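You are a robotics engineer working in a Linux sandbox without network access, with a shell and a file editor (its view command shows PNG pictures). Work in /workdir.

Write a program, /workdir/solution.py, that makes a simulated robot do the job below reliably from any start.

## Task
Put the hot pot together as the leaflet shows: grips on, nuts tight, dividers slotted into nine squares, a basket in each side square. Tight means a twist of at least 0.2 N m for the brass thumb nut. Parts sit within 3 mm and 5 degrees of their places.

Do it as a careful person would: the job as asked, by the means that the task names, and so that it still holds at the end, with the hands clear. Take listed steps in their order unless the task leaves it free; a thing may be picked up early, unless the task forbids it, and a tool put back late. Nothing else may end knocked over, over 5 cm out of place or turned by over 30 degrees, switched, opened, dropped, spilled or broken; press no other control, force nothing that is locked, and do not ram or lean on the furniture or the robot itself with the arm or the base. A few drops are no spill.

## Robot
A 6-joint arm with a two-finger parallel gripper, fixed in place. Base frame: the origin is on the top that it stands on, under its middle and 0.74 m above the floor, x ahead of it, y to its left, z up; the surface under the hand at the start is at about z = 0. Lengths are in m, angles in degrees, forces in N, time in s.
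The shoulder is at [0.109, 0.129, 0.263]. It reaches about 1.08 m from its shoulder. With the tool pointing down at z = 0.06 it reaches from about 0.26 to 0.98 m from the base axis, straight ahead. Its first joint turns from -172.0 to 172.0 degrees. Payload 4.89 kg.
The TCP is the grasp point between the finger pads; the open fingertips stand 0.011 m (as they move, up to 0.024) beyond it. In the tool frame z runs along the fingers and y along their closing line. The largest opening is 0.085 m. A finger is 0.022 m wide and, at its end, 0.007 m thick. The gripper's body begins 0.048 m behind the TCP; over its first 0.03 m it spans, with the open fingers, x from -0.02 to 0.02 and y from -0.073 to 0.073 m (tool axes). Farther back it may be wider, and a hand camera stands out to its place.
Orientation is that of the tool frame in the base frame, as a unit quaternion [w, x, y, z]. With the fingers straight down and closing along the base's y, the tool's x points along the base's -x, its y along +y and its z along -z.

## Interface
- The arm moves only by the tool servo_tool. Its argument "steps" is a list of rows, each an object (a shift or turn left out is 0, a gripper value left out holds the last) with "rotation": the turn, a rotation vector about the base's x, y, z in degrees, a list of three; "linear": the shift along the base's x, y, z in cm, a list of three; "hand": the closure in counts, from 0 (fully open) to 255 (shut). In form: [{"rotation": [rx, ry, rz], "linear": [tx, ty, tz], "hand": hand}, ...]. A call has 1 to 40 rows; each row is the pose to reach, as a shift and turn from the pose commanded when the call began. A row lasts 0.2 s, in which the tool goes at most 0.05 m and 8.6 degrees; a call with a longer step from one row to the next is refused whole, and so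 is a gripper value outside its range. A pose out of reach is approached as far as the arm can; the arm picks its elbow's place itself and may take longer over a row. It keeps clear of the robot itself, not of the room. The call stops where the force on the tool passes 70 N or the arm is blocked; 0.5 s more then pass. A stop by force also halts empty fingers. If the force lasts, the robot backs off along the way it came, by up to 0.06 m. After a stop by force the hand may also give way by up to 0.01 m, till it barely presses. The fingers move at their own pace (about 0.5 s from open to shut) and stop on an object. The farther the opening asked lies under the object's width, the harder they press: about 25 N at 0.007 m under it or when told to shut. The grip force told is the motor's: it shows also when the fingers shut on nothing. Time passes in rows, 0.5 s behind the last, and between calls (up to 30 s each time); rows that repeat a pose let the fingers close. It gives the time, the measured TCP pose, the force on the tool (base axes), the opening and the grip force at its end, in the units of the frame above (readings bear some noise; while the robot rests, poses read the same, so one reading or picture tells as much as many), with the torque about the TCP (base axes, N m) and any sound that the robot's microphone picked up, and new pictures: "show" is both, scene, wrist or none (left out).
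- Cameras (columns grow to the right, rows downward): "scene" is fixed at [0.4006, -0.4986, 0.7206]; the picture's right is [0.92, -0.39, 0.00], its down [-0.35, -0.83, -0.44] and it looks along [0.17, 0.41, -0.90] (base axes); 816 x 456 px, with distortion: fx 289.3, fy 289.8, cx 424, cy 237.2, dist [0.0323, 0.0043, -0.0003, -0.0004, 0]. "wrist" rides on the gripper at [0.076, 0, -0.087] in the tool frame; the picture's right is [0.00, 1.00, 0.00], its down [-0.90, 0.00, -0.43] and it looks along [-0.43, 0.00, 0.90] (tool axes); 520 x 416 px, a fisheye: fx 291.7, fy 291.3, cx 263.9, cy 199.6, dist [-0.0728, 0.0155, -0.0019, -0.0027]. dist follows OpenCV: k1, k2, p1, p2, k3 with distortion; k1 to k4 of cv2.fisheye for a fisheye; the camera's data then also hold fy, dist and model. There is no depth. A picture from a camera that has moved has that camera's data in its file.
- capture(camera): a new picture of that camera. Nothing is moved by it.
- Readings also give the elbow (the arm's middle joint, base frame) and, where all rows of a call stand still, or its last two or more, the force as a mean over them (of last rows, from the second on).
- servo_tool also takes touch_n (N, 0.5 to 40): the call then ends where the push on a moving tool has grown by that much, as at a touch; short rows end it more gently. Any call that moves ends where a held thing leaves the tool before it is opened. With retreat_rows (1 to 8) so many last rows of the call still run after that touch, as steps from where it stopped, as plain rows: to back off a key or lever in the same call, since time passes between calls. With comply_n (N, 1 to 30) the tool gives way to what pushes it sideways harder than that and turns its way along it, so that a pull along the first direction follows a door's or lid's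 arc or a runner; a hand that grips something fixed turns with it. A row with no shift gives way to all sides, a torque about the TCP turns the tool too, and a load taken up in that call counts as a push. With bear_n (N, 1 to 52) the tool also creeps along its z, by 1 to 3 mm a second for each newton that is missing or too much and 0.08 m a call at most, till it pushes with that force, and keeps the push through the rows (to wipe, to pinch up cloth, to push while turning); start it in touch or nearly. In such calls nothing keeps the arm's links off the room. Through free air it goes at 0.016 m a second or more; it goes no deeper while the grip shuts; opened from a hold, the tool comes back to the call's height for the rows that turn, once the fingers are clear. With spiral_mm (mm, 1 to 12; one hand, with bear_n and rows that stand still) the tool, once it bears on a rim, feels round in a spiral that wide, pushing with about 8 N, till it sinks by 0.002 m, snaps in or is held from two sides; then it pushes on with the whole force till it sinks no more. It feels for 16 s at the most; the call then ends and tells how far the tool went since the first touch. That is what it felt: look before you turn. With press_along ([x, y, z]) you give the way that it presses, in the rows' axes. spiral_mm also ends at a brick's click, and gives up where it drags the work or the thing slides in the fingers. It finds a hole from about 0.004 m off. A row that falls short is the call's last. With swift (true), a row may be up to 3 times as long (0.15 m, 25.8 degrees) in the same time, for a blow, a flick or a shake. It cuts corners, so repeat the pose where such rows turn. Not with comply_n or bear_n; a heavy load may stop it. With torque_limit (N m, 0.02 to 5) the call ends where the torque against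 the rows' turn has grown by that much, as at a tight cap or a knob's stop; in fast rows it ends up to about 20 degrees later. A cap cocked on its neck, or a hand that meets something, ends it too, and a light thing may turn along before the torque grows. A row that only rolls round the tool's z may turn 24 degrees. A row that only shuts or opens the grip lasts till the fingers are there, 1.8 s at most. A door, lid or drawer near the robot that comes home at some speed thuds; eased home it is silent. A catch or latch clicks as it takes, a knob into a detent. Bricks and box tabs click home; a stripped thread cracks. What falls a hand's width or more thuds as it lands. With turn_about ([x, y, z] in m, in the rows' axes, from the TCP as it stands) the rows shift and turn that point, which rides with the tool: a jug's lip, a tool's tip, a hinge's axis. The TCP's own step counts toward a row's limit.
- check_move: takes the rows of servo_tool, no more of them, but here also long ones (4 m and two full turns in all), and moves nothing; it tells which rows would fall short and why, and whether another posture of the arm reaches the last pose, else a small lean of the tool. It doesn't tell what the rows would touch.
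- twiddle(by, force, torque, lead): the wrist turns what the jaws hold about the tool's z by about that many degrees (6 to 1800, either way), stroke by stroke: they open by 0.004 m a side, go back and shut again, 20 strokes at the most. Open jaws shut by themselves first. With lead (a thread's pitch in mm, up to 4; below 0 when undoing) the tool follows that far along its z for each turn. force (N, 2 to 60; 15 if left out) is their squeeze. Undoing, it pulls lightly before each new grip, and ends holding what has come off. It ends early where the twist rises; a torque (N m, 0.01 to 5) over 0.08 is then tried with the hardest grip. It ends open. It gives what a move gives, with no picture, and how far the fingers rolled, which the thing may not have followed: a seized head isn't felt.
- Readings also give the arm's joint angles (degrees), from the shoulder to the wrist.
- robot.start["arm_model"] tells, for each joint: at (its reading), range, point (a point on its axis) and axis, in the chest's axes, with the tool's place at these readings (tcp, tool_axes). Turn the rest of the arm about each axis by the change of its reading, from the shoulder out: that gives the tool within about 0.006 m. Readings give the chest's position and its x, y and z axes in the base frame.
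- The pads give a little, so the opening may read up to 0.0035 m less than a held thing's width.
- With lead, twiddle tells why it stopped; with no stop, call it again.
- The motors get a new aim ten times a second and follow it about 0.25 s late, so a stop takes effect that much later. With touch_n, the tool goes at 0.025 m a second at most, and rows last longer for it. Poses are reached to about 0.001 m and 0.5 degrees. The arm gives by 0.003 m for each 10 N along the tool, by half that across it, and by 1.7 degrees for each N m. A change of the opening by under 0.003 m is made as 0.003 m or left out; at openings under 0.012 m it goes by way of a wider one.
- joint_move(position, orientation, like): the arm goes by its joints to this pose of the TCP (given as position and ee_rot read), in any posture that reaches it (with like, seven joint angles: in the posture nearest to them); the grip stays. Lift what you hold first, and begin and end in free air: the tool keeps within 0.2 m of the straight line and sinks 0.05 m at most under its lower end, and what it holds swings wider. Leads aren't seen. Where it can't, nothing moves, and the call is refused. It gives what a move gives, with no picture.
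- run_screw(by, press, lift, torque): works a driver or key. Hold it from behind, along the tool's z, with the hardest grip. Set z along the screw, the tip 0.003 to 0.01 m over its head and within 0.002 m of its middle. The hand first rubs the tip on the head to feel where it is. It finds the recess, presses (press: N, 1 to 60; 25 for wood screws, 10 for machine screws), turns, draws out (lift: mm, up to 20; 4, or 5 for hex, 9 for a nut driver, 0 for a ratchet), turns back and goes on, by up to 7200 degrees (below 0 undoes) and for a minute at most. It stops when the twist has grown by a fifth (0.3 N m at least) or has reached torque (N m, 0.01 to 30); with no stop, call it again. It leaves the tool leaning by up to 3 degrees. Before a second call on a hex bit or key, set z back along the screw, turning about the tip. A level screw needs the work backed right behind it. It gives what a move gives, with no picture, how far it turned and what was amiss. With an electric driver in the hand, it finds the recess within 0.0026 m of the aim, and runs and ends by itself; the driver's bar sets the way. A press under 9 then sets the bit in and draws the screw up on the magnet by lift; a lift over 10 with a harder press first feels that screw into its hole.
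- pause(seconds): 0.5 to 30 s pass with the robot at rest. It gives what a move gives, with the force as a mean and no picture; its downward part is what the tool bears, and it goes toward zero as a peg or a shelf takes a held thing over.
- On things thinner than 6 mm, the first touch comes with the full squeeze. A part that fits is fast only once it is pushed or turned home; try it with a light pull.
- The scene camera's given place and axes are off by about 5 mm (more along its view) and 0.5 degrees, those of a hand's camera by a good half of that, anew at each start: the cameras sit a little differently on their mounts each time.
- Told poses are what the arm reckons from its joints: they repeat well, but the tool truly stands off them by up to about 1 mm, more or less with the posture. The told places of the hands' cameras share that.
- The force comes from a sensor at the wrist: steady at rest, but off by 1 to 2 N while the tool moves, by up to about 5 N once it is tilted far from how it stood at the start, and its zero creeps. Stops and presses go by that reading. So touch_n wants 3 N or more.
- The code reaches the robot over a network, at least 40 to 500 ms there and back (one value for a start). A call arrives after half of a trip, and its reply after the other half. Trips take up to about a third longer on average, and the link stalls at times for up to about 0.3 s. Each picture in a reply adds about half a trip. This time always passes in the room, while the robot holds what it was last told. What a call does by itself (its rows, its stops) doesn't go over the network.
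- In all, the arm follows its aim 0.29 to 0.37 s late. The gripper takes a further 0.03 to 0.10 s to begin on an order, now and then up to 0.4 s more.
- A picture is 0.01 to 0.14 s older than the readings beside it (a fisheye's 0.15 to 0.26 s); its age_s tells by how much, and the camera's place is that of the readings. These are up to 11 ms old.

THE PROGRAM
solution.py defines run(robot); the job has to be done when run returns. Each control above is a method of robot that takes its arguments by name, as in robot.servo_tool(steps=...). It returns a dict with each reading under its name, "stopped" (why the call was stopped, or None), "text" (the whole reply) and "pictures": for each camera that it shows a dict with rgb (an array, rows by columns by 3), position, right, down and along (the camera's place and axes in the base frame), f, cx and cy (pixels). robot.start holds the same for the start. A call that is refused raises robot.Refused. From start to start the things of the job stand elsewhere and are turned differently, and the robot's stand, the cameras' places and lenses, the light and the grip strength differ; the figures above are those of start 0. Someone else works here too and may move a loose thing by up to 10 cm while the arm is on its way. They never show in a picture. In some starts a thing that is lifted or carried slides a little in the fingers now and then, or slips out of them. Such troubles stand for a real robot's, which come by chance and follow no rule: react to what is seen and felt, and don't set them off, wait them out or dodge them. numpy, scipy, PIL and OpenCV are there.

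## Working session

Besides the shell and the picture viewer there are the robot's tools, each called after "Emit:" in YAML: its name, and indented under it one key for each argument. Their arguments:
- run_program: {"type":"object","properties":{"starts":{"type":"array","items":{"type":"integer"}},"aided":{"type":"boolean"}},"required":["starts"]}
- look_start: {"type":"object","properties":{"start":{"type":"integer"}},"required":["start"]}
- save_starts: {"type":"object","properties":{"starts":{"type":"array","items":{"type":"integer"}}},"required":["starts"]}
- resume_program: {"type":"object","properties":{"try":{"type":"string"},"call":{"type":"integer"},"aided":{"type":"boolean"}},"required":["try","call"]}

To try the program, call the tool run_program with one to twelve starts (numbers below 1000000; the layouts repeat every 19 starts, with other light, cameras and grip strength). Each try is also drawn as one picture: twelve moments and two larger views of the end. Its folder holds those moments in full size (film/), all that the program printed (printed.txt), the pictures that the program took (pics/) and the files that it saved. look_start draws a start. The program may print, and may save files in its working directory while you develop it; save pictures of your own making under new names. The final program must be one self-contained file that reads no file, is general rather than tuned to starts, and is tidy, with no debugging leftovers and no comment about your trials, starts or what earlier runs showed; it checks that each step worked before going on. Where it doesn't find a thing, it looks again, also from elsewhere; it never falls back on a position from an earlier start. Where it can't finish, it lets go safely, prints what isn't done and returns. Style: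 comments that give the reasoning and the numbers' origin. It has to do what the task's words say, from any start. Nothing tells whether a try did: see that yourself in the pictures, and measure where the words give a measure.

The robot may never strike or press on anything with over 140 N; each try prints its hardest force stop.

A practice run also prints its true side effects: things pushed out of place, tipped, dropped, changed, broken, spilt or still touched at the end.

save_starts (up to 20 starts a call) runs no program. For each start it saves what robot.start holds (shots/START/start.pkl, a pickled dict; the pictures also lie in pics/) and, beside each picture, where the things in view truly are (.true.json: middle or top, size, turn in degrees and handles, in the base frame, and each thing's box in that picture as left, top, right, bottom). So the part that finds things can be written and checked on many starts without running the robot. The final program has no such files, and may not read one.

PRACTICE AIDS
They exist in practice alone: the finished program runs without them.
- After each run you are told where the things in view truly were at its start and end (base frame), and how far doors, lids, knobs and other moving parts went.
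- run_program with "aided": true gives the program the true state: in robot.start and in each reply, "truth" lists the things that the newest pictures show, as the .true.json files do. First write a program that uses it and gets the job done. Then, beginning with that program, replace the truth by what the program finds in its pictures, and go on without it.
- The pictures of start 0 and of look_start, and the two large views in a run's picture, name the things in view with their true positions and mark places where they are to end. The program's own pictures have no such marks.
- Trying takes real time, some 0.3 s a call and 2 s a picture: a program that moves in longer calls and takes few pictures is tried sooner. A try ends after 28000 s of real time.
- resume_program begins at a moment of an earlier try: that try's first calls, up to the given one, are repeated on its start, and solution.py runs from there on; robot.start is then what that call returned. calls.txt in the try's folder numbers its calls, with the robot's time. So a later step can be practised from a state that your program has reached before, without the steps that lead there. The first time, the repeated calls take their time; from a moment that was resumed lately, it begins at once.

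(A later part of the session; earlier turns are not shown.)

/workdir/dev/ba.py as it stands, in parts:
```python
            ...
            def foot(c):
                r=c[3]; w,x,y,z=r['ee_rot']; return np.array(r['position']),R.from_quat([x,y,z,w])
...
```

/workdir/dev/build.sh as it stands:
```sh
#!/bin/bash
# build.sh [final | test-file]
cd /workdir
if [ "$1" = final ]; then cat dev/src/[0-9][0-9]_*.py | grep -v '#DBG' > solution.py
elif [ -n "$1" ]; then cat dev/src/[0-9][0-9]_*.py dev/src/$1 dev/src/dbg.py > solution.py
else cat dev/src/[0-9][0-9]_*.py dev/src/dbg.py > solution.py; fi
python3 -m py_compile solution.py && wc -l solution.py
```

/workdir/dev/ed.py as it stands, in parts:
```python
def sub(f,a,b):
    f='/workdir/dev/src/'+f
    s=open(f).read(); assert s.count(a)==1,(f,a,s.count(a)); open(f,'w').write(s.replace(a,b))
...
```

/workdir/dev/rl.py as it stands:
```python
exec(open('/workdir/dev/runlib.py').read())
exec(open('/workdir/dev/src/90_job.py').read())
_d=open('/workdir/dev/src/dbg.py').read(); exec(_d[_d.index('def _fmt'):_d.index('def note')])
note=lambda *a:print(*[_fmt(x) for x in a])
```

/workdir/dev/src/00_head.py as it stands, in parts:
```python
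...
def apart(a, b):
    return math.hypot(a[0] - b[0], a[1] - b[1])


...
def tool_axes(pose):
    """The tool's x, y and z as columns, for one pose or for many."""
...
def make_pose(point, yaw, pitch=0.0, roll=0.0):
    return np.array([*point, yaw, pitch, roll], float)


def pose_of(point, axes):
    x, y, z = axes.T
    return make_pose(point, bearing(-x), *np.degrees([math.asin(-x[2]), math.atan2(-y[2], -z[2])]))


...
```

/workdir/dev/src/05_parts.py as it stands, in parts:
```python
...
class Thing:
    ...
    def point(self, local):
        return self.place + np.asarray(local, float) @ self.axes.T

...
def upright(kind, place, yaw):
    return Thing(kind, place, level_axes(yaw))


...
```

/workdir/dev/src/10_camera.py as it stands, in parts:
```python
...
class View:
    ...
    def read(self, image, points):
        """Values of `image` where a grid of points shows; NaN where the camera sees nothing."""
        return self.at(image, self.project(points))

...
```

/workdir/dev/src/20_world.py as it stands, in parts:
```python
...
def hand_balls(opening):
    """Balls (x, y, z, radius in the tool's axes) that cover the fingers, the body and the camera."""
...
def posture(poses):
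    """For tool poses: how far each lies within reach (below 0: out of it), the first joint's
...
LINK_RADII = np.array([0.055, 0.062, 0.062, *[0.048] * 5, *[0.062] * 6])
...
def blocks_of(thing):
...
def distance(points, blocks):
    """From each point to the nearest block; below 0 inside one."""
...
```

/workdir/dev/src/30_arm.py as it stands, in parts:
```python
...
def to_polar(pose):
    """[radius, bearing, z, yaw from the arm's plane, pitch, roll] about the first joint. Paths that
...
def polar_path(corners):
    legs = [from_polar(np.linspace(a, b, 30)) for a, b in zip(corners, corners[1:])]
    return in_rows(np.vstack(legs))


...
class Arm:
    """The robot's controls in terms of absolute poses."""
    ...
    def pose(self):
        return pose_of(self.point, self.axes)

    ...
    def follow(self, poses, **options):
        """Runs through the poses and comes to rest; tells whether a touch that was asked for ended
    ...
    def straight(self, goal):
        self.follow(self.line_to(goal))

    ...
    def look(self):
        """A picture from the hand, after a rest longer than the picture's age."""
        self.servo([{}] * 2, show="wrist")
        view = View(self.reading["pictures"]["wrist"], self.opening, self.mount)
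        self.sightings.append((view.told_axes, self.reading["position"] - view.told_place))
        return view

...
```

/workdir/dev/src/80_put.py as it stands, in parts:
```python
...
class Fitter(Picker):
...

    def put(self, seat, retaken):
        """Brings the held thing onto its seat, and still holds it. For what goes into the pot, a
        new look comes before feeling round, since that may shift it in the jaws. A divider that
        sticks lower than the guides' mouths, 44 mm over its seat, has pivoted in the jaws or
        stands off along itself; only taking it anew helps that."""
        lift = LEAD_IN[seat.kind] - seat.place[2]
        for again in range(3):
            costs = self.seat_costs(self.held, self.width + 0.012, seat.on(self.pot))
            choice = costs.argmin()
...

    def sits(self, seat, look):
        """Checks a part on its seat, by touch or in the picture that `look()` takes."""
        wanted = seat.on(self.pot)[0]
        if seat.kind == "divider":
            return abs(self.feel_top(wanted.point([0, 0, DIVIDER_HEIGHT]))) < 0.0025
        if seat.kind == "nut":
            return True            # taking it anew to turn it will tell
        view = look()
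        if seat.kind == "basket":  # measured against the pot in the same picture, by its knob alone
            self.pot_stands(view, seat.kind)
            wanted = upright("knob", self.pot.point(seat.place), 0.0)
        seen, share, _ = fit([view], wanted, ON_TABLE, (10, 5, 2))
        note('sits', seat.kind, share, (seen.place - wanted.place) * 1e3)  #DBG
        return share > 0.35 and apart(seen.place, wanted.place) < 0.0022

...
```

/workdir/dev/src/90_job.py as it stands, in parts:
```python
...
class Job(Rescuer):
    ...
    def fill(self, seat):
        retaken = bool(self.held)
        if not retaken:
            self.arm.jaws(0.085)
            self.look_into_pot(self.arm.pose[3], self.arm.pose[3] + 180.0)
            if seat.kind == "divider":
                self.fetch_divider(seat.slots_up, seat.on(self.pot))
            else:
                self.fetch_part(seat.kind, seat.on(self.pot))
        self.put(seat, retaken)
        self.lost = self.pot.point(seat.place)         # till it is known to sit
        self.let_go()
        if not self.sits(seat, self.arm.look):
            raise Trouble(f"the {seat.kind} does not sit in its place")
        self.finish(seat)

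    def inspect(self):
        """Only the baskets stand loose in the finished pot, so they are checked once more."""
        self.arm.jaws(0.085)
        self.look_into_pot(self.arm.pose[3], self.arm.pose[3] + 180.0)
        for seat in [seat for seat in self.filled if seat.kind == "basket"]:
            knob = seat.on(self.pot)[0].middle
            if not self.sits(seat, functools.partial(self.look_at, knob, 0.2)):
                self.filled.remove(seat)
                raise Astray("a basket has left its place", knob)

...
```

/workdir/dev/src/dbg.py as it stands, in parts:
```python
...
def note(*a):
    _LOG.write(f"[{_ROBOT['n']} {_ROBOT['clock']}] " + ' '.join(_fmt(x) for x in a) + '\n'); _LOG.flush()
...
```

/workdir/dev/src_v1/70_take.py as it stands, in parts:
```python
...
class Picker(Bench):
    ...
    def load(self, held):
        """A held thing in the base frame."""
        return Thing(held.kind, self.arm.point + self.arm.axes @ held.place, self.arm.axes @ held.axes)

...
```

```bash
cd /workdir/dev; cat > e1.py <<'E'
from ed import *
sub('80_put.py','''    def put(self, seat, retaken):''','''    def centre(self, seat):
        """Nothing guides a basket to the middle of its square, and the half degree by which the hand's
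        lean ends off is 1 mm at its foot. So it is eased off the floor and shifted till the foot is
        there; small moves overshoot by about half."""
        height = self.arm.point[2] + 0.0012
        for _ in range(6):
            miss = (self.pot.point(seat.place) - self.load(self.held).place)[:2]
            note('foot', miss * 1e3, (self.arm.point[2] - height) * 1e3)  #DBG
            if np.linalg.norm(miss) < 0.0005:
                break
            self.arm.straight(make_pose([*(self.arm.point[:2] + miss / 1.5), height], *self.arm.pose[3:]))

    def put(self, seat, retaken):''')
sub('80_put.py','''    def sits(self, seat, look):
        """Checks a part on its seat, by touch or in the picture that `look()` takes."""''','''    def sits(self, seat, look, slack=0.0):
        """Checks a part on its seat, by touch or in the picture that `look()` takes. That tells its
        place to about 0.7 mm, so it has to show well within the 3 mm that are allowed."""''')
sub('80_put.py','''        return share > 0.35 and apart(seen.place, wanted.place) < 0.0022''','''        return share > 0.35 and apart(seen.place, wanted.place) < (0.0022 if seat.kind == "grip" else 0.0018) + slack''')
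sub('90_job.py','''        self.put(seat, retaken)
''','''        self.put(seat, retaken)
        if seat.kind == "basket":
            self.centre(seat)
''')
sub('90_job.py','''        """Only the baskets stand loose in the finished pot, so they are checked once more."""''','''        """Only the baskets stand loose in the finished pot, so they are checked once more, with the
        slack by which two looks at the same one differ."""''')
sub('90_job.py','''functools.partial(self.look_at, knob, 0.2)):''','''functools.partial(self.look_at, knob, 0.2), slack=0.0005):''')
E
python3 e1.py && ./build.sh; cat src/20_world.py; grep -v 'spot \|rack rack' ../runs/056_start83/log.txt | sed -n 1,75p | cut -c1-190
```

```text
2656 solution.py
# ---------------------------------------------------------------------------------- the room

# The arm's lengths, from the joint places in robot.start["arm_model"].
SHOULDER = np.array([0.06, 0.0, 0.263])        # on the first joint's axis
UPPER_ARM, FOREARM, WRIST_LINK, HAND_LENGTH = 0.425, 0.392, 0.100, 0.242
SIDE_OFFSET = 0.134                            # the hand stands this far left of the arm's plane
STRETCH = (0.160, 0.803)                       # shoulder to wrist, short of the elbow's limits
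WRIST_TURN = 168.0                             # the last joint stops at 175


def finger_reach(opening):
    """How far the fingertips stand beyond the TCP: they swing on a 57 mm link, from 11 mm when
    open to 24 mm when shut."""
    return math.sqrt(0.05715 ** 2 - (opening / 2 - 0.0049) ** 2) - 0.033


def hand_balls(opening):
    """Balls (x, y, z, radius in the tool's axes) that cover the fingers, the body and the camera."""
    tip, half = finger_reach(opening) + 0.001, opening / 2
    finger = [(0.007, half + 0.0035, tip - 0.004, 0.0045), (-0.007, half + 0.0035, tip - 0.004, 0.0045),
              (0.0, half + 0.005, tip - 0.022, 0.012), (0.0, half + 0.015, tip - 0.048, 0.019),
              (0.0, half / 2 + 0.038, tip - 0.072, 0.020), (0.0, 0.053, -0.070, 0.022)]
    body = [(0.0, 0.0, -0.072, 0.025), (0.0, 0.0, -0.115, 0.045), (0.0, 0.0, -0.170, 0.045),
            (0.082, 0.0, -0.090, 0.033), (0.055, 0.0, -0.115, 0.020), (-0.044, 0.0, -0.100, 0.036)]
    return np.array(finger + [(x, -y, z, r) for x, y, z, r in finger] + body)


def posture(poses):
    """For tool poses: how far each lies within reach (below 0: out of it), the first joint's
    angle, and balls that cover the arm's links with the elbow up."""
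    axes = tool_axes(poses)
    hand, ahead = axes[..., 2], -axes[..., 0]
    wrist = poses[:, :3] - HAND_LENGTH * hand
    out = wrist - SHOULDER
    radius = np.maximum(np.hypot(out[:, 0], out[:, 1]), SIDE_OFFSET + 1e-6)
    swing = bearing(out) - np.degrees(np.arcsin(SIDE_OFFSET / radius))
    forward, left = heading(swing), heading(swing + 90.0)
    link = unit(np.cross(hand, left))
    knuckle = wrist - WRIST_LINK * link
    u, v = ((knuckle - SHOULDER) * forward).sum(1), knuckle[:, 2] - SHOULDER[2]
    stretch = np.hypot(u, v)
    roll = np.degrees(np.arctan2((np.cross(link, ahead) * hand).sum(1), (link * ahead).sum(1)))
    spare = np.min([stretch - STRETCH[0], STRETCH[1] - stretch, u - 0.03,
                    (WRIST_TURN - np.abs(roll)) * 0.002], axis=0)

    cosine = (UPPER_ARM ** 2 + stretch ** 2 - FOREARM ** 2) / (2 * UPPER_ARM * stretch)
    rise = (np.arctan2(v, u) + np.arccos(np.clip(cosine, -1, 1)))[:, None]
    elbow = SHOULDER + UPPER_ARM * (np.cos(rise) * forward + np.sin(rise) * UP)
    forearm_end = knuckle - SIDE_OFFSET * left
    centres = [wrist, knuckle]
    centres += [elbow + t * (forearm_end - elbow) for t in np.linspace(0, 1, 7)]
    centres += [SHOULDER + t * (elbow - SHOULDER) + SIDE_OFFSET * left for t in np.linspace(0.2, 1, 5)]
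    return spare, swing, np.stack(centres, 1)


# The radii of those balls: joint housings, and the thinner tubes between them.
LINK_RADII = np.array([0.055, 0.062, 0.062, *[0.048] * 5, *[0.062] * 6])


def block(centre, yaw, half_x, half_y, top, rounding=0.0, bottom=-1.0):
    """An upright obstacle: a rectangle grown by `rounding`, from `bottom` up to `top`."""
    return [centre[0], centre[1], yaw, half_x, half_y, top, rounding, bottom]


STAND = [block((0.02, -0.04), 0.0, 0.135, 0.17, 0.12),     # the plate that the robot stands on
         block((-0.08, -0.165), 0.0, 0.0, 0.0, 1.2, 0.035)]    # and the pole on its corner
COLUMN = [block(SHOULDER, 0.0, 0.0, 0.0, 0.34, 0.085)]     # the robot's own foot


def blocks_of(thing):
    place, yaw = thing.place, thing.yaw
    if thing.kind == "leaflet":
        steps = [(0.165 * k / 10, LEAFLET_TOP * (k + 1) / 10) for k in range(10)]      # a tent, as a stair
        return [block(thing.point([(front + LEAFLET_DEPTH) / 2, 0, 0]), yaw, (LEAFLET_DEPTH - front) / 2,
                      LEAFLET_HALF + 0.01, top) for front, top in steps]
    if thing.kind == "wall":
        return [block(thing.point([1.0, 0, 0]), yaw, 1.01, 3.0, 3.0)]                  # with 1 cm to spare
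    if thing.kind.startswith("pot"):
        return [block(place, yaw, 0.0, 0.0, RIM_TOP, RIM_RADIUS)] + [
            block(thing.point([x, 0, 0]), yaw, *GRIP_HALF[::-1], NUT_TOP) for x in (STUD_X, -STUD_X)]
    foot = place[2]
    shapes = {"rack": [(0.0, 0.0, RACK_TOP, 0.125)],
              "divider": [(DIVIDER_HALF, 0.001, foot + DIVIDER_HEIGHT, 0.0)],
              "grip": [(*GRIP_HALF, foot + GRIP_HEIGHT, 0.0, foot)],
              "nut": [(0.0, 0.0, foot + NUT_HEIGHT, NUT_RADIUS, foot)],
              "basket": [(0.0, 0.0, foot + BASKET_RIM, BASKET_RADIUS), (0.0, 0.0, foot + KNOB_TOP, KNOB_RADIUS)]}
    return [block(place, yaw, *shape) for shape in shapes[thing.kind]]


def details_of(thing):
    """The bare pot and the bare rack piece by piece, for reaching into them."""
    def both(x, y, *shape):
        return [block(thing.point([side * x, y, 0.0]), thing.yaw, *shape) for side in (1, -1)]

    if thing.kind == "rack":
        posts = [b for y in RACK_SLOTS for b in both(0.06, y, 0.008, 0.009, RACK_POSTS)]
        return [block(thing.place, thing.yaw, 0.07, 0.08, RACK_TOP - DIVIDER_HEIGHT), *posts]
    wall = [block(thing.point((RIM_RADIUS - 0.0035) * heading(turn)), thing.yaw + turn, 0.0033, 0.01, RIM_TOP)
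            for turn in np.arange(0.0, 360.0, 10.0)]
    guides = [b for y in (SLOT_X, -SLOT_X) for b in both(0.098, y, 0.007, 0.004, 0.06)]
    lugs = both(LUG_END - 0.023, 0.0, 0.023, LUG_HALF_WIDTH, LUG_TOP, 0.0, LUG_TOP - 0.004)
    studs = both(STUD_X, 0.0, 0.0, 0.0, STUD_TOP, 0.003, LUG_TOP)
    return [block(thing.place, 0.0, 0.0, 0.0, POT_FLOOR, 0.11), *wall, *guides, *lugs, *studs]


def block_round(part):
    """One obstacle round a part that lies any way up."""
    axis = part.axes[:, 2 if part.kind == "basket" else 0]
    axes = level_axes(bearing(axis))
    low, high = (part.skin @ axes).min(0), (part.skin @ axes).max(0)
    return block(axes @ (low + high) / 2, bearing(axis), *(high - low)[:2] / 2, high[2])


def load_balls(held):
    """Balls that cover a held thing, whose place and axes are given in the tool's."""
    local = {"grip": [(x, 0.0, 0.014, 0.015) for x in (-0.028, 0.0, 0.028)],
             "nut": [(0.0, 0.0, 0.013, 0.014)],
             "basket": [(0.0, 0.0, 0.026, 0.032)],
             "divider": [(x, 0.0, z, 0.016) for x in np.linspace(-0.09, 0.09, 7) for z in (0.015, 0.043)]}[held.kind]
    return np.array([[*held.point(ball[:3]), ball[3]] for ball in local])


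def distance(points, blocks):
    """From each point to the nearest block; below 0 inside one."""
    x, y, yaw, half_x, half_y, top, rounding, bottom = np.array(blocks).T
    dx, dy = points[..., :1] - x, points[..., 1:2] - y
    c, s = np.cos(np.radians(yaw)), np.sin(np.radians(yaw))
    u, v = np.abs(dx * c + dy * s) - half_x, np.abs(dy * c - dx * s) - half_y
    flat = np.hypot(np.maximum(u, 0), np.maximum(v, 0)) + np.minimum(np.maximum(u, v), 0) - rounding
    over = np.maximum(points[..., 2:] - top, bottom - points[..., 2:])
    return (np.hypot(np.maximum(flat, 0), np.maximum(over, 0))
            + np.minimum(np.maximum(flat, over), 0)).min(-1)


def clearance(poses, balls, blocks, overreach=0.0):
    """For each pose, the least gap from the hand (with its load) and the arm to the obstacles,
    the shoulder's own housing among them; a pose out of reach gets -1."""
    spare, swing, links = posture(poses)
    centres = poses[:, None, :3] + np.einsum("nij,mj->nmi", tool_axes(poses), balls[:, :3])
    housing = np.linalg.norm(centres - SHOULDER - SIDE_OFFSET * heading(swing + 90.0)[:, None], axis=-1) - 0.10
    hand = np.minimum(distance(centres, blocks + STAND + COLUMN), housing) - balls[:, 3]
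    arm = np.minimum(distance(links, blocks + STAND), links[..., 2]) - LINK_RADII
    # The fingertips are meant to come down to the table, the rest of the hand is not.
    table = np.where(balls[:, 2] < -0.015, centres[..., 2] - balls[:, 3], np.inf)
    return np.where(spare < -overreach, -1.0, np.min([hand.min(1), arm.min(1), table.min(1)], axis=0))


[11 25.9] pot 0.7846 0.7758
[11 25.9] wall 0.56 0.275 -180.5
[24 56.4] calib pot[269.0,568.9,0.0 yaw 19.34 tilt 0.0,0.0] 0.9536 [ 1.57 -0.06  1.89] [-0.0773  0.2069  0.1907] leaflet[30.0,555.0,0.0 yaw -174.00 tilt 0.0,0.0] wall[-245.0,557.4,0.0 yaw -1
[24 56.4] bias [-0.1162 -0.6971  0.    ]
[24 56.4] wall 0.6412 0.265 -180
[24 56.4] == grip False None
[30 78.7] pot pot[269.0,568.9,-0.1 yaw 19.36 tilt 0.0,0.0] 0.9884 [ 0.009   0.0035 -0.0834]
[35 90.5] hover grip[32.5,870.9,-0.0 yaw -203.31 tilt 0.0,0.0] 0.9844 [-0.4812  0.0705 -0.0171]
[41 102.9] shut 0.028 0.0281 32.7 [  0.03   0.87   0.03 156.93   0.02   0.11] (0 -0.7 0.1)
[41 102.9] grasp grip[32.5,870.9,-0.0 yaw -203.31 tilt 0.0,0.0] 0 0
[42 104.1] load grip 0 [-0.2584  0.0422 -0.0074] -0.008501 0.9231
[42 104.1] lift away 0.1337 0
[45 111.3] pot pot[267.7,568.4,0.1 yaw 19.58 tilt -0.0,0.0] 0.9167 [-1.2574 -0.4733  0.0584]
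[45 111.3] load grip 0 [ 0.1717  0.0956 -0.4744] -0.4336 0.9457
[45 111.3] load grip 0.005 [ 0.1655  0.1011 -0.463 ] -0.4386 0.9457
[50 123.2]   STOP servo_tool stopped in row 23: touch (0.4069 0.6166 0.0858) (0 -0.2 1.2) 0.0281
[50 123.2] lowered -0.09248 (0 -0.2 1.2)
[50 123.2] aside 0.444
[53 127.8] sits grip 0.9453 [ 0.2737 -0.0516 -0.0801]
[53 127.8] == grip False None
[59 142.3] pot pot with one grip[269.0,568.8,0.0 yaw 19.43 tilt 0.0,-0.0] 0.9851 [-0.0057 -0.089   0.0193]
[65 162.0] hover grip[56.3,983.3,-0.0 yaw 78.23 tilt 0.0,0.0] 0.9922 [-0.6525  0.3847 -0.0215]
[71 174.4] shut 0.028 0 24.9 [ 0.05  0.97  0.03 77.85 30.07 -0.15] (-0.2 -0.2 0.4)
[73 178.1] TROUBLE the jaws shut to 0.0 mm, which is no grip
[73 178.1] == grip True None
[76 183.7] == grip False [ 0.0563  0.9833 -0.    ]
[79 190.1] pot pot with one grip[269.0,569.3,-0.0 yaw 19.43 tilt 0.0,0.0] 0.9951 [ 0.0045  0.4753 -0.0112]
[88 215.9] body grip[87.0,1029.7,4.5 yaw 77.29 tilt -6.6,-0.0] 6.652 4 ((67 7) (178 91) (71 7) (74 7))
[88 215.9] body grip[172.4,1227.2,37.9 yaw 45.51 tilt 52.3,-5.3] 66.53 3 ((476 67) (492 92) (499 49) (525 47))
[88 215.9] body grip[10.8,760.4,90.4 yaw -179.93 tilt -44.9,18.2] 57.63 2 ((159 4) (245 90) (138 58) (142 52))
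[88 215.9] near ((grip[87.0,1029.7,4.5 yaw 77.29 tilt -6.6,-0.0] 0.875) (grip[172.4,1227.2,37.9 yaw 45.51 tilt 52.3,-5.3] 0.125) (grip[10.8,760.4,90.4 yaw -179.93 tilt -44.9,18.2] 0.2083))
[94 231.3] body grip[87.3,1031.1,0.8 yaw 77.66 tilt -1.8,-0.0] 1.839 3 ((60 2) (202 89) (66 2) (67 2))
[94 231.3] near ((grip[87.3,1031.1,0.8 yaw 77.66 tilt -1.8,-0.0] 0.6875))
[94 231.3] located grip[87.3,1031.1,0.8 yaw 77.66 tilt -1.8,-0.0] 1.839
[94 231.3] stage 0 5 1
[102 250.8] pinch [ 0.08  1.    0.03 77.66 28.16  0.  ] 0.028 [-13.75   0.    35.48]
[103 252.4] shut 0.028 0.0281 32.8 [ 0.08  1.    0.03 77.61 28.23 -0.02] (0.7 0.2 3)
[103 252.4] lift [ 0.  0. 20.]
[112 276.1]   STOP servo_tool stopped in row 11: touch (0.084 0.7243 0.027) (-0.8 0.2 0.2) 0.0281
[112 276.1] lowered 3.145 (-0.8 0.2 0.2)
[113 277.4]   STOP servo_tool stopped in row 3: touch (0.084 0.7245 0.027) (-1 0.1 0.5) 0.0281
[113 277.4] lowered 3.145 (-1 0.1 0.5)
[113 277.4] set down [  0.08   0.73   0.03 -60.08  29.84   0.01] 3.145
[118 286.5] == grip False [0.0989 0.6995 0.0101]
[121 292.3] pot pot with one grip[269.1,568.8,-0.1 yaw 19.35 tilt 0.0,-0.0] 0.9841 [ 0.0657 -0.4327 -0.0706]
[129 313.9] body grip[98.2,699.9,-0.1 yaw -240.33 tilt 0.0,0.7] 0.6535 4 ((79 1) (232 88) (85 1) (86 0))
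[129 313.9] body grip[140.7,638.3,75.3 yaw -264.30 tilt 6.5,-4.0] 7.677 4 ((490 8) (517 98) (540 37) (568 44))
[129 313.9] body grip[26.4,665.7,75.6 yaw 15.24 tilt -4.5,3.5] 5.721 4 ((418 6) (441 102) (477 44) (445 24))
[129 313.9] near ((grip[98.2,699.9,-0.1 yaw -240.33 tilt 0.0,0.7] 0.7031) (grip[140.7,638.3,75.3 yaw -264.30 tilt 6.5,-4.0] 0.125) (grip[26.4,665.7,75.6 yaw 15.24 tilt -4.5,3.5] 0.09375))
[129 313.9] located grip[98.2,699.9,-0.1 yaw -240.33 tilt 0.0,0.7] 0.6535
[129 313.9] == grip False None
[135 329.5] pot pot with one grip[269.2,569.0,-0.1 yaw 19.38 tilt 0.0,0.0] 0.9946 [ 0.1069  0.1664 -0.1242]
[140 340.7] hover grip[98.3,699.7,-0.0 yaw -240.49 tilt 0.0,0.0] 0.875 [ 0.0953 -0.191  -0.0169]
[146 353.1] shut 0.028 0.0281 33.2 [  0.1    0.7    0.03 119.59  -0.1    0.06] (-0.3 -1 -0.5)
[146 353.1] grasp grip[98.3,699.7,-0.0 yaw -240.49 tilt 0.0,0.0] 0 0
[147 354.3] load grip 0 [-0.3505  0.105  -0.0071] -0.009061 0.9565
[147 354.3] lift away 0 0
[150 360.3] pot pot with one grip[268.3,569.1,0.1 yaw 19.24 tilt -0.0,0.0] 1.224 [-0.8563  0.1185  0.05  ]
[150 360.3] load grip 0 [-0.2005  0.0284  0.3635] -0.6043 0.9674
[150 360.3] load grip 0.005 [-0.1982  0.0239  0.3624] -0.6035 0.9674
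[155 372.3]   STOP servo_tool stopped in row 23: touch (0.1311 0.5204 0.0853) (0.1 -0.2 1.3) 0.0281
[155 372.3] lowered 0.005485 (0.1 -0.2 1.3)
[155 372.3] aside 0.1314
[158 376.9] sits grip 0.9531 [-0.2338  0.2457 -0.0967]
[158 376.9] == nut False None
[164 391.4] pot pot with two grips[269.0,569.1,-0.1 yaw 19.47 tilt 0.0,0.0] 0.9963 [-0.173   0.0835 -0.0681]
[169 401.3] hover nut[114.0,803.3,-0.0 yaw -46.62 tilt 0.0,-0.0] 0.725 [-0.15   -0.6088 -0.0039]
[175 413.6] shut 0.025 0.0251 33.1 [  0.11   0.8    0.03 -59.9    0.26  -0.02] (0.2 -0.1 0.3)
[175 413.6] grasp nut[114.0,803.3,-0.0 yaw 0.00 tilt 0.0,0.0] 300 0
[176 414.8] load nut 0 [ 0.6068 -0.1463 -0.0028] -0.0003967 0.6739
[176 414.8] lift away 0.03076 0
[179 421.6] pot pot with two grips[268.2,568.7,-0.0 yaw 19.47 tilt 0.0,0.0] 0.6667 [-0.7949 -0.4027 -0.0064]
[184 431.7]   STOP servo_tool stopped in row 13: touch (0.4067 0.6155 0.1068) (-0.3 0.8 0.7) 0.0251
[184 431.7] lowered 0.3035 (-0.3 0.8 0.7)
[184 431.7] aside 0.1438
```

```bash
cd /workdir/dev; cat > bd.py <<'E'
exec(open('rl.py').read())
import pickle,sys
calls=pickle.load(open('/workdir/runs/056_start83/calls.pkl','rb'))
leaf=upright('leaflet',[0.030,0.555,0],-174.0); B=blocks_of(leaf)
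prev=None; out=[]
for n,name,kw,r in calls:
    w,x,y,z=r['ee_rot']; R=Rotation.from_quat([x,y,z,w]); p=np.array(r['position'])
    if prev is not None and name=='servo_tool':
        P=np.array([pose_of(prev[0]+np.array(s.get('linear',[0,0,0]))/100,(Rotation.from_rotvec(s.get('rotation',[0,0,0]),degrees=True)*prev[1]).as_matrix()) for s in kw['steps']])
        balls=hand_balls(r['opening'])
        c=P[:,None,:3]+np.einsum("nij,mj->nmi",tool_axes(P),balls[:,:3])
        h=(distance(c,B)-balls[:,3]); links=posture(P)[2]; a=distance(links,B)-LINK_RADII
        out.append((min(h.min(),a.min()),n,h.min(),np.unravel_index(h.argmin(),h.shape),a.min(),np.unravel_index(a.argmin(),a.shape),len(P),P[-1],r['ft_force']))
    prev=(p,R)
for o in sorted(out,key=lambda o:o[0])[:22]: print(o[1],'hand %.1f'%(o[2]*1e3),tuple(map(int,o[3])),'arm %.1f'%(o[4]*1e3),tuple(map(int,o[5])),o[6],o[7].round(3).tolist(),o[8])
E
python3 bd.py; ls ../runs/056_start83 | head; ls ../runs/056_start83/film
```

```text
calls.pkl
calls.txt
film
film.png
log.txt
pics
printed.txt
solution.py
state129.pkl
state94.pkl
00_0s.png
01_31s.png
02_86s.png
03_130s.png
04_189s.png
05_267s.png
06_417s.png
07_676s.png
08_894s.png
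09_1048s.png
10_1294s.png
11_1503s.pngTraceback (most recent call last):
  File "/workdir/dev/bd.py", line 7, in <module>
    w,x,y,z=r['ee_rot']; R=Rotation.from_quat([x,y,z,w]); p=np.array(r['position'])
            ~^^^^^^^^^^
KeyError: 'ee_rot'
```

View /workdir/runs/056_start83/film.png

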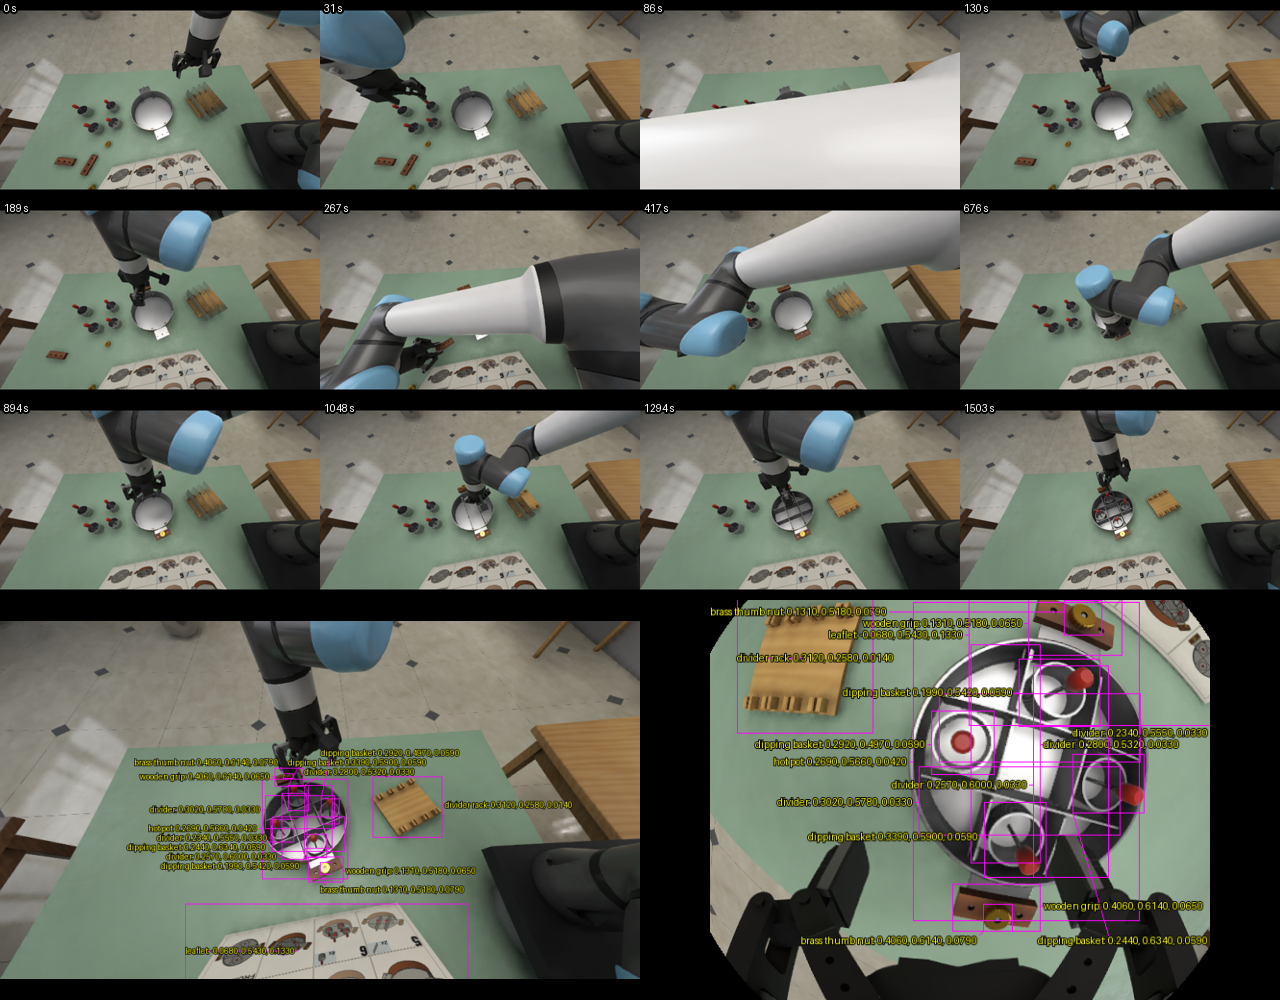

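```bash
cd /workdir/dev; sed -i "s/^for n,name,kw,r in calls:/for n,name,kw,r in calls:\n    if 'ee_rot' not in r: continue/" bd.py; python3 bd.py; python3 - <<'E'
import cv2,glob,numpy as np
F=sorted(glob.glob('/workdir/runs/056_start83/film/*.png')); I=[cv2.imread(f,0).astype(np.float32) for f in F]
h,w=I[0].shape; print(h,w)
for f,i in zip(F,I):
    s=np.s_[int(h*.84):h,int(w*.45):int(w*.68)]
    print(f[-12:],np.round(cv2.phaseCorrelate(I[0][s].copy(),i[s].copy())[0],2))
E
```

```text
124 hand 7.3 (16, 15) arm 45.4 (16, 1) 18 [0.079, 0.687, 0.117, 29.921, 25.0, -0.0] [-0.4, 0.4, 0.3]
125 hand 8.3 (0, 15) arm 46.5 (0, 1) 2 [0.079, 0.688, 0.117, 30.032, 24.883, -0.023] [-0.1, 0.1, 0.3]
210 hand 10.5 (13, 17) arm 116.0 (13, 1) 15 [-0.094, 0.797, 0.226, -135.0, -15.0, -0.0] [0.6, 0.1, 0.1]
211 hand 10.7 (0, 17) arm 115.9 (0, 1) 2 [-0.094, 0.797, 0.226, -135.084, -14.924, 0.3] [0.7, -0.2, -0.3]
212 hand 10.8 (0, 17) arm 116.0 (0, 1) 3 [-0.094, 0.797, 0.226, -135.084, -14.924, 0.3] [0.3, -0.5, 0.0]
213 hand 12.2 (0, 17) arm 68.6 (8, 11) 10 [-0.055, 0.837, 0.101, -135.0, 15.0, -0.0] [-0.6, -0.3, 0.0]
93 hand 97.2 (11, 15) arm 12.4 (11, 1) 13 [0.057, 0.99, 0.108, 52.294, 40.0, -0.0] [0.2, -0.6, 0.3]
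94 hand 97.2 (0, 15) arm 12.9 (0, 1) 2 [0.057, 0.991, 0.108, 52.787, 39.967, 0.257] [0.0, -0.9, 0.2]
95 hand 97.2 (0, 15) arm 13.0 (0, 1) 3 [0.057, 0.991, 0.109, 52.787, 39.967, 0.257] [0.0, -0.6, 0.3]
113 hand 13.3 (5, 11) arm 68.8 (5, 1) 7 [0.084, 0.724, 0.017, -60.076, 29.84, 0.005] [-1.0, 0.1, 0.5]
112 hand 13.3 (13, 11) arm 68.8 (13, 1) 15 [0.084, 0.724, 0.017, -60.076, 29.84, 0.005] [-0.8, 0.2, 0.2]
126 hand 14.6 (0, 15) arm 53.7 (0, 1) 18 [0.11, 0.679, 0.117, 119.921, 25.0, -0.0] [0.2, -0.6, 0.1]
116 hand 17.0 (0, 10) arm 73.7 (0, 1) 3 [0.084, 0.725, 0.028, -60.076, 29.84, 0.005] [-0.9, 0.4, -0.2]
115 hand 17.9 (0, 10) arm 73.7 (0, 1) 3 [0.084, 0.725, 0.028, -60.076, 29.84, 0.005] [-0.7, 0.3, -0.2]
117 hand 18.1 (0, 10) arm 74.9 (0, 1) 8 [0.076, 0.737, 0.054, -60.076, 29.84, 0.005] [0.3, 0.3, 0.1]
96 hand 100.1 (0, 15) arm 19.0 (0, 1) 10 [0.078, 0.988, 0.102, 77.661, 28.161, 0.0] [-0.1, -0.8, 0.4]
114 hand 20.3 (0, 10) arm 73.6 (0, 1) 4 [0.084, 0.724, 0.028, -60.076, 29.84, 0.005] [-0.9, 0.2, 0.0]
102 hand 96.3 (0, 15) arm 22.2 (15, 11) 17 [0.081, 1.002, 0.026, 77.661, 28.161, 0.0] [-0.2, -0.7, -0.2]
103 hand 98.6 (0, 15) arm 22.3 (0, 11) 3 [0.08, 1.002, 0.025, 77.615, 28.072, -0.0] [0.7, 0.2, 3.0]
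219 hand 22.8 (0, 17) arm 52.3 (2, 11) 4 [-0.054, 0.837, 0.031, -135.0, 15.0, -0.0] [-0.9, 0.0, 0.0]
104 hand 99.7 (0, 15) arm 22.9 (0, 11) 12 [0.08, 1.002, 0.047, 77.61, 28.229, -0.019] [0.6, 0.4, -0.6]
220 hand 23.0 (0, 17) arm 52.8 (0, 11) 3 [-0.054, 0.837, 0.031, -135.036, 14.899, 0.071] [-0.6, 0.3, 3.1]
400 640
lm/00_0s.png [0. 0.]
m/01_31s.png [ 0.06 -0.  ]
m/02_86s.png [-0.04  0.03]
/03_130s.png [ 0.06 -0.01]
/04_189s.png [ 0.07 -0.  ]
/05_267s.png [-0.62  0.54]
/06_417s.png [-0.6   0.59]
/07_676s.png [-0.68  0.6 ]
/08_894s.png [-0.72  0.62]
09_1048s.png [-0.68  0.6 ]
10_1294s.png [-0.7   0.66]
11_1503s.png [-0.72  0.61]
```

```bash
cd /workdir/dev; cat > be.py <<'E'
exec(open('rl.py').read())
import pickle,sys
calls=pickle.load(open('/workdir/runs/056_start83/calls.pkl','rb'))
leaf=upright('leaflet',[0.034,0.555,0],-174.0); B=blocks_of(leaf)
prev=None
for n,name,kw,r in calls:
    if 'ee_rot' not in r: continue
    w,x,y,z=r['ee_rot']; R=Rotation.from_quat([x,y,z,w]); p=np.array(r['position'])
    if prev is not None and name=='servo_tool' and 78<n<112:
        P=np.array([pose_of(prev[0]+np.array(s.get('linear',[0,0,0]))/100,(Rotation.from_rotvec(s.get('rotation',[0,0,0]),degrees=True)*prev[1]).as_matrix()) for s in kw['steps']])
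        L=posture(P)[2]; t=np.linspace(0,1,21)[:,None,None]; s=''
        for nm,a,b in (('wrist-knuckle',0,1),('knuckle-fore',1,8),('fore',2,8),('upper',9,13)):
            d=distance(L[:,a]*(1-t)+L[:,b]*t,B); k=np.unravel_index(d.argmin(),d.shape)
            s+=' %s %.0f (t %.2f row %d)'%(nm,d.min()*1e3,k[0]/20,k[1])
        print(n,r['clock'],s,r['ft_force'], np.round(np.array(r['elbow'])-L[-1,2],3))
    prev=(p,R)
E
python3 be.py
```

```text
79 190.1  wrist-knuckle 379 (t 1.00 row 0) knuckle-fore 379 (t 0.00 row 0) fore 443 (t 0.55 row 0) upper 241 (t 0.00 row 0) [-0.5, -0.5, 0.0] [-0.006  0.004 -0.   ]
80 193.3  wrist-knuckle 274 (t 1.00 row 9) knuckle-fore 274 (t 0.00 row 9) fore 359 (t 0.55 row 9) upper 227 (t 0.35 row 9) [-0.3, -0.5, 0.4] [-0.008  0.001 -0.   ]
81 194.6  wrist-knuckle 275 (t 1.00 row 0) knuckle-fore 275 (t 0.00 row 0) fore 359 (t 0.55 row 0) upper 227 (t 0.35 row 0) [-0.3, -0.6, 0.2] [-0.007  0.001  0.   ]
82 198.7  wrist-knuckle 277 (t 1.00 row 0) knuckle-fore 277 (t 0.00 row 0) fore 348 (t 0.00 row 14) upper 190 (t 0.40 row 14) [-0.2, -1.4, 0.6] [-0.007  0.002  0.001]
83 199.9  wrist-knuckle 342 (t 1.00 row 0) knuckle-fore 342 (t 0.00 row 0) fore 348 (t 0.00 row 0) upper 190 (t 0.40 row 0) [-0.2, -1.2, 0.5] [-0.007  0.002  0.001]
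84 204.9  wrist-knuckle 304 (t 1.00 row 15) knuckle-fore 304 (t 0.00 row 15) fore 338 (t 0.00 row 18) upper 192 (t 0.40 row 0) [-0.6, -0.3, -0.2] [-0.007 -0.001  0.002]
85 209.7  wrist-knuckle 298 (t 1.00 row 18) knuckle-fore 298 (t 0.00 row 18) fore 334 (t 0.00 row 4) upper 192 (t 0.40 row 4) [-0.1, -0.5, 0.2] [-0.007  0.001  0.   ]
86 210.9  wrist-knuckle 298 (t 1.00 row 0) knuckle-fore 298 (t 0.00 row 0) fore 352 (t 0.05 row 0) upper 208 (t 0.40 row 0) [-0.3, -0.5, 0.0] [-0.007  0.001  0.   ]
87 214.7  wrist-knuckle 271 (t 1.00 row 12) knuckle-fore 271 (t 0.00 row 12) fore 278 (t 0.00 row 12) upper 160 (t 0.55 row 11) [-0.4, -1.0, -0.3] [-0.006  0.001 -0.002]
88 215.9  wrist-knuckle 271 (t 1.00 row 0) knuckle-fore 271 (t 0.00 row 0) fore 277 (t 0.00 row 0) upper 159 (t 0.55 row 0) [-0.1, -0.7, -0.6] [-0.007  0.    -0.   ]
89 221.3  wrist-knuckle 123 (t 1.00 row 16) knuckle-fore 123 (t 0.00 row 16) fore 233 (t 1.00 row 16) upper 120 (t 0.55 row 16) [0.3, -0.8, -0.6] [-0.007  0.001 -0.   ]
90 222.5  wrist-knuckle 123 (t 1.00 row 0) knuckle-fore 123 (t 0.00 row 0) fore 233 (t 1.00 row 0) upper 120 (t 0.55 row 0) [0.2, -0.5, -0.5] [-0.007  0.001  0.   ]
91 225.3  wrist-knuckle 131 (t 1.00 row 0) knuckle-fore 131 (t 0.00 row 0) fore 241 (t 1.00 row 0) upper 125 (t 0.55 row 0) [0.6, -1.3, -0.3] [-0.007  0.001  0.001]
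92 226.5  wrist-knuckle 192 (t 1.00 row 0) knuckle-fore 192 (t 0.00 row 0) fore 296 (t 0.00 row 0) upper 134 (t 0.50 row 0) [0.2, -1.8, -0.3] [-0.007  0.002  0.   ]
93 230.1  wrist-knuckle 71 (t 1.00 row 11) knuckle-fore 71 (t 0.00 row 11) fore 181 (t 1.00 row 11) upper 83 (t 0.65 row 11) [0.2, -0.6, 0.3] [-0.007  0.    -0.   ]
94 231.3  wrist-knuckle 71 (t 1.00 row 0) knuckle-fore 71 (t 0.00 row 0) fore 181 (t 1.00 row 0) upper 83 (t 0.65 row 0) [0.0, -0.9, 0.2] [-0.007  0.     0.   ]
95 234.3  wrist-knuckle 71 (t 1.00 row 0) knuckle-fore 71 (t 0.00 row 0) fore 181 (t 1.00 row 0) upper 83 (t 0.65 row 0) [0.0, -0.6, 0.3] [-0.007  0.     0.   ]
96 237.2  wrist-knuckle 78 (t 1.00 row 0) knuckle-fore 78 (t 0.00 row 0) fore 189 (t 1.00 row 0) upper 88 (t 0.65 row 0) [-0.1, -0.8, 0.4] [-0.008  0.001  0.   ]
97 240.2  wrist-knuckle 129 (t 1.00 row 9) knuckle-fore 129 (t 0.00 row 9) fore 237 (t 0.00 row 9) upper 91 (t 0.60 row 9) [0.6, -0.9, -0.1] [-0.006  0.001  0.001]
98 241.8  wrist-knuckle 129 (t 1.00 row 2) knuckle-fore 129 (t 0.00 row 2) fore 237 (t 0.00 row 2) upper 91 (t 0.60 row 2) [0.8, -1.3, -0.3] [-0.007  0.001 -0.   ]
99 243.4  wrist-knuckle 129 (t 1.00 row 0) knuckle-fore 129 (t 0.00 row 0) fore 237 (t 0.00 row 0) upper 91 (t 0.60 row 0) [0.9, -1.2, -0.4] [-0.007  0.001 -0.   ]
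100 245.0  wrist-knuckle 129 (t 1.00 row 0) knuckle-fore 129 (t 0.00 row 0) fore 237 (t 0.00 row 0) upper 91 (t 0.60 row 0) [0.7, -1.2, -0.3] [-0.007  0.001 -0.   ]
101 246.6  wrist-knuckle 129 (t 1.00 row 0) knuckle-fore 129 (t 0.00 row 0) fore 237 (t 0.00 row 0) upper 91 (t 0.60 row 0) [0.3, 0.0, -0.9] [-0.007  0.001 -0.   ]
102 250.8  wrist-knuckle 120 (t 1.00 row 15) knuckle-fore 120 (t 0.00 row 15) fore 216 (t 0.00 row 15) upper 72 (t 0.60 row 15) [-0.2, -0.7, -0.2] [-0.007  0.001  0.002]
103 252.4  wrist-knuckle 120 (t 1.00 row 0) knuckle-fore 120 (t 0.00 row 0) fore 217 (t 0.00 row 0) upper 72 (t 0.60 row 0) [0.7, 0.2, 3.0] [-0.008  0.001  0.   ]
104 255.7  wrist-knuckle 121 (t 1.00 row 0) knuckle-fore 121 (t 0.00 row 0) fore 218 (t 0.00 row 0) upper 73 (t 0.60 row 0) [0.6, 0.4, -0.6] [-0.007  0.001  0.   ]
105 259.7  wrist-knuckle 133 (t 1.00 row 0) knuckle-fore 133 (t 0.00 row 0) fore 225 (t 0.00 row 0) upper 79 (t 0.60 row 0) [-0.4, -0.6, -0.7] [-0.007  0.001 -0.   ]
106 263.3  wrist-knuckle 132 (t 1.00 row 9) knuckle-fore 132 (t 0.00 row 9) fore 243 (t 1.00 row 10) upper 101 (t 0.60 row 0) [0.1, 0.6, 0.2] [-0.007  0.     0.001]
107 266.7  wrist-knuckle 143 (t 1.00 row 0) knuckle-fore 143 (t 0.00 row 0) fore 250 (t 1.00 row 0) upper 159 (t 0.50 row 11) [-0.4, 0.5, 0.1] [-0.006  0.001  0.   ]
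108 268.3  wrist-knuckle 139 (t 0.55 row 2) knuckle-fore 141 (t 0.00 row 2) fore 252 (t 1.00 row 2) upper 151 (t 0.55 row 2) [-0.6, 0.2, -0.5] [-0.007  0.     0.001]
109 269.9  wrist-knuckle 139 (t 0.55 row 2) knuckle-fore 141 (t 0.00 row 2) fore 252 (t 1.00 row 2) upper 151 (t 0.55 row 2) [-0.1, 0.3, -0.2] [-0.007  0.     0.001]
110 271.5  wrist-knuckle 139 (t 0.55 row 2) knuckle-fore 141 (t 0.00 row 2) fore 252 (t 1.00 row 2) upper 151 (t 0.55 row 2) [-0.2, 0.5, -0.6] [-0.007  0.001 -0.   ]
111 273.1  wrist-knuckle 139 (t 0.55 row 0) knuckle-fore 141 (t 0.00 row 0) fore 251 (t 1.00 row 0) upper 151 (t 0.55 row 2) [-0.4, 1.3, -1.3] [-0.007  0.     0.001]
```

```bash
cd /workdir/dev; cat > src/t9.py <<'E'
def run(robot):
    robot.capture(camera="scene")
E
./build.sh t9.py; cat ../start0/pics/000_scene.true.json 2>/dev/null | head -c 100; python3 - <<'E'
import json,glob
f=sorted(glob.glob('/workdir/shots/*/pics/*scene.true.json'))[:1] or sorted(glob.glob('/workdir/shots/*/*scene*.true.json'))[:1]
for t in json.load(open(f[0])) if isinstance(json.load(open(f[0])),list) else json.load(open(f[0])).get('things',[]):
    if 'leaf' in t['name']: print(t)
E
```

```text
2658 solution.py
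```

Emit:
resume_program:
  try: "056_start83"
  call: 95

```text
start 83: the program ran to its end; ended at 235 s after 1 calls; force stops 0; side effects: none; picture: runs/058_start83/film.png
truly, at the start (base frame, m): hot pot middle [0.269, 0.568, 0.042], turned 19.0 degrees; divider middle [0.337, 0.203, 0.039], turned -156.0 degrees; divider middle [0.321, 0.239, 0.039], turned -156.0 degrees; divider middle [0.304, 0.276, 0.039], turned -156.0 degrees; divider middle [0.288, 0.312, 0.039], turned -156.0 degrees; dipping basket middle [0.195, 0.868, 0.055], turned -129.0 degrees; dipping basket middle [0.314, 0.803, 0.055], turned 118.0 degrees; dipping basket middle [0.214, 0.774, 0.055], turned 93.0 degrees; dipping basket middle [0.297, 0.95, 0.055], turned 38.0 degrees; wooden grip middle [0.032, 0.87, 0.007], turned -113.0 degrees; wooden grip middle [0.056, 0.982, 0.007], turned 168.0 degrees; brass thumb nut middle [-0.057, 0.834, 0.007], turned 29.0 degrees; brass thumb nut middle [0.114, 0.803, 0.007], turned -71.0 degrees; divider rack middle [0.313, 0.257, 0.014], turned 114.0 degrees; leaflet middle [-0.063, 0.545, 0.133], turned 96.0 degrees
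truly, at the end (base frame, m): hot pot middle [0.269, 0.568, 0.042], turned 19.0 degrees; divider middle [0.337, 0.203, 0.039], turned -156.0 degrees; divider middle [0.321, 0.239, 0.039], turned -156.0 degrees; divider middle [0.304, 0.276, 0.039], turned -156.0 degrees; divider middle [0.288, 0.312, 0.039], turned -156.0 degrees; dipping basket middle [0.195, 0.868, 0.055], turned -129.0 degrees; dipping basket middle [0.314, 0.803, 0.055], turned 118.0 degrees; dipping basket middle [0.214, 0.774, 0.055], turned 93.0 degrees; dipping basket middle [0.297, 0.95, 0.055], turned 38.0 degrees; wooden grip middle [0.407, 0.617, 0.065], turned -161.0 degrees; wooden grip middle [0.087, 1.03, 0.007], turned 167.0 degrees; brass thumb nut middle [-0.057, 0.834, 0.007], turned 29.0 degrees
```

```bash
cd /workdir/dev; cat > src/t9.py <<'E'
def run(robot):
    arm = Arm(robot)
    a = to_polar(arm.pose)
    arm.follow(polar_path([a, a + [-0.03, -5, 0.12, 0, 0, 0], a + [-0.2, -50, 0.25, 0, 0, 0]]))
    robot.capture(camera="scene")
    print([t for t in arm.call and robot.capture(camera="scene")['truth'] if 'leaf' in t['name']])
E
./build.sh t9.py
```

```text
2662 solution.py
```

Emit:
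resume_program:
  try: "056_start83"
  call: 95
  aided: true

```text
start 83: the program ran to its end; ended at 241 s after 3 calls; force stops 0; side effects: none; picture: runs/059_start83/film.png
truly, at the start (base frame, m): hot pot middle [0.269, 0.568, 0.042], turned 19.0 degrees; divider middle [0.337, 0.203, 0.039], turned -156.0 degrees; divider middle [0.321, 0.239, 0.039], turned -156.0 degrees; divider middle [0.304, 0.276, 0.039], turned -156.0 degrees; divider middle [0.288, 0.312, 0.039], turned -156.0 degrees; dipping basket middle [0.195, 0.868, 0.055], turned -129.0 degrees; dipping basket middle [0.314, 0.803, 0.055], turned 118.0 degrees; dipping basket middle [0.214, 0.774, 0.055], turned 93.0 degrees; dipping basket middle [0.297, 0.95, 0.055], turned 38.0 degrees; wooden grip middle [0.032, 0.87, 0.007], turned -113.0 degrees; wooden grip middle [0.056, 0.982, 0.007], turned 168.0 degrees; brass thumb nut middle [-0.057, 0.834, 0.007], turned 29.0 degrees; brass thumb nut middle [0.114, 0.803, 0.007], turned -71.0 degrees; divider rack middle [0.313, 0.257, 0.014], turned 114.0 degrees; leaflet middle [-0.063, 0.545, 0.133], turned 96.0 degrees
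truly, at the end (base frame, m): hot pot middle [0.269, 0.568, 0.042], turned 19.0 degrees; divider middle [0.337, 0.203, 0.039], turned -156.0 degrees; divider middle [0.321, 0.239, 0.039], turned -156.0 degrees; divider middle [0.304, 0.276, 0.039], turned -156.0 degrees; divider middle [0.288, 0.312, 0.039], turned -156.0 degrees; dipping basket middle [0.195, 0.868, 0.055], turned -129.0 degrees; dipping basket middle [0.314, 0.803, 0.055], turned 118.0 degrees; dipping basket middle [0.214, 0.774, 0.055], turned 93.0 degrees; dipping basket middle [0.297, 0.95, 0.055], turned 38.0 degrees; wooden grip middle [0.407, 0.617, 0.065], turned -161.0 degrees; wooden grip middle [0.087, 1.03, 0.007], turned 167.0 degrees; brass thumb nut middle [-0.057, 0.834, 0.007], turned 29.0 degrees; brass thumb nut middle [0.114, 0.803, 0.007], turned -71.0 degrees
[]
```

```bash
cd /workdir/dev; cat > bf.py <<'E'
import cv2,glob,numpy as np,sys
F=sorted(glob.glob('/workdir/runs/%s/film/*.png'%sys.argv[1])); I0=cv2.imread(sorted(glob.glob('/workdir/runs/056_start83/film/*.png'))[0],0).astype(np.float32)
h,w=I0.shape
for f in F[-3:]:
    i=cv2.imread(f,0).astype(np.float32); s=np.s_[int(h*.84):h,int(w*.45):int(w*.68)]
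    print(f[-12:],np.round(cv2.phaseCorrelate(I0[s].copy(),i[s].copy())[0],2))
E
python3 bf.py 059_start83; grep -l leaflet -r /workdir/shots --include=*.true.json | head -1 | xargs -I{} python3 -c "
import json;d=json.load(open('{}'));d=d if isinstance(d,list) else d.get('things',d)
print([t for t in d if 'leaf' in str(t)])"
```

```text
/09_241s.png [ 0.   -0.02]
/10_241s.png [ 0.   -0.02]
/11_241s.png [ 0.   -0.02]
[{'name': 'leaflet', 'centre': [0.583, -0.55, 0.133], 'size': [0.42, 0.193, 0.265], 'yaw': -83.0, 'tilt': 0, 'foot_top_z': [0.0, 0.265], 'box': [105, 238, 443, 418]}]
```

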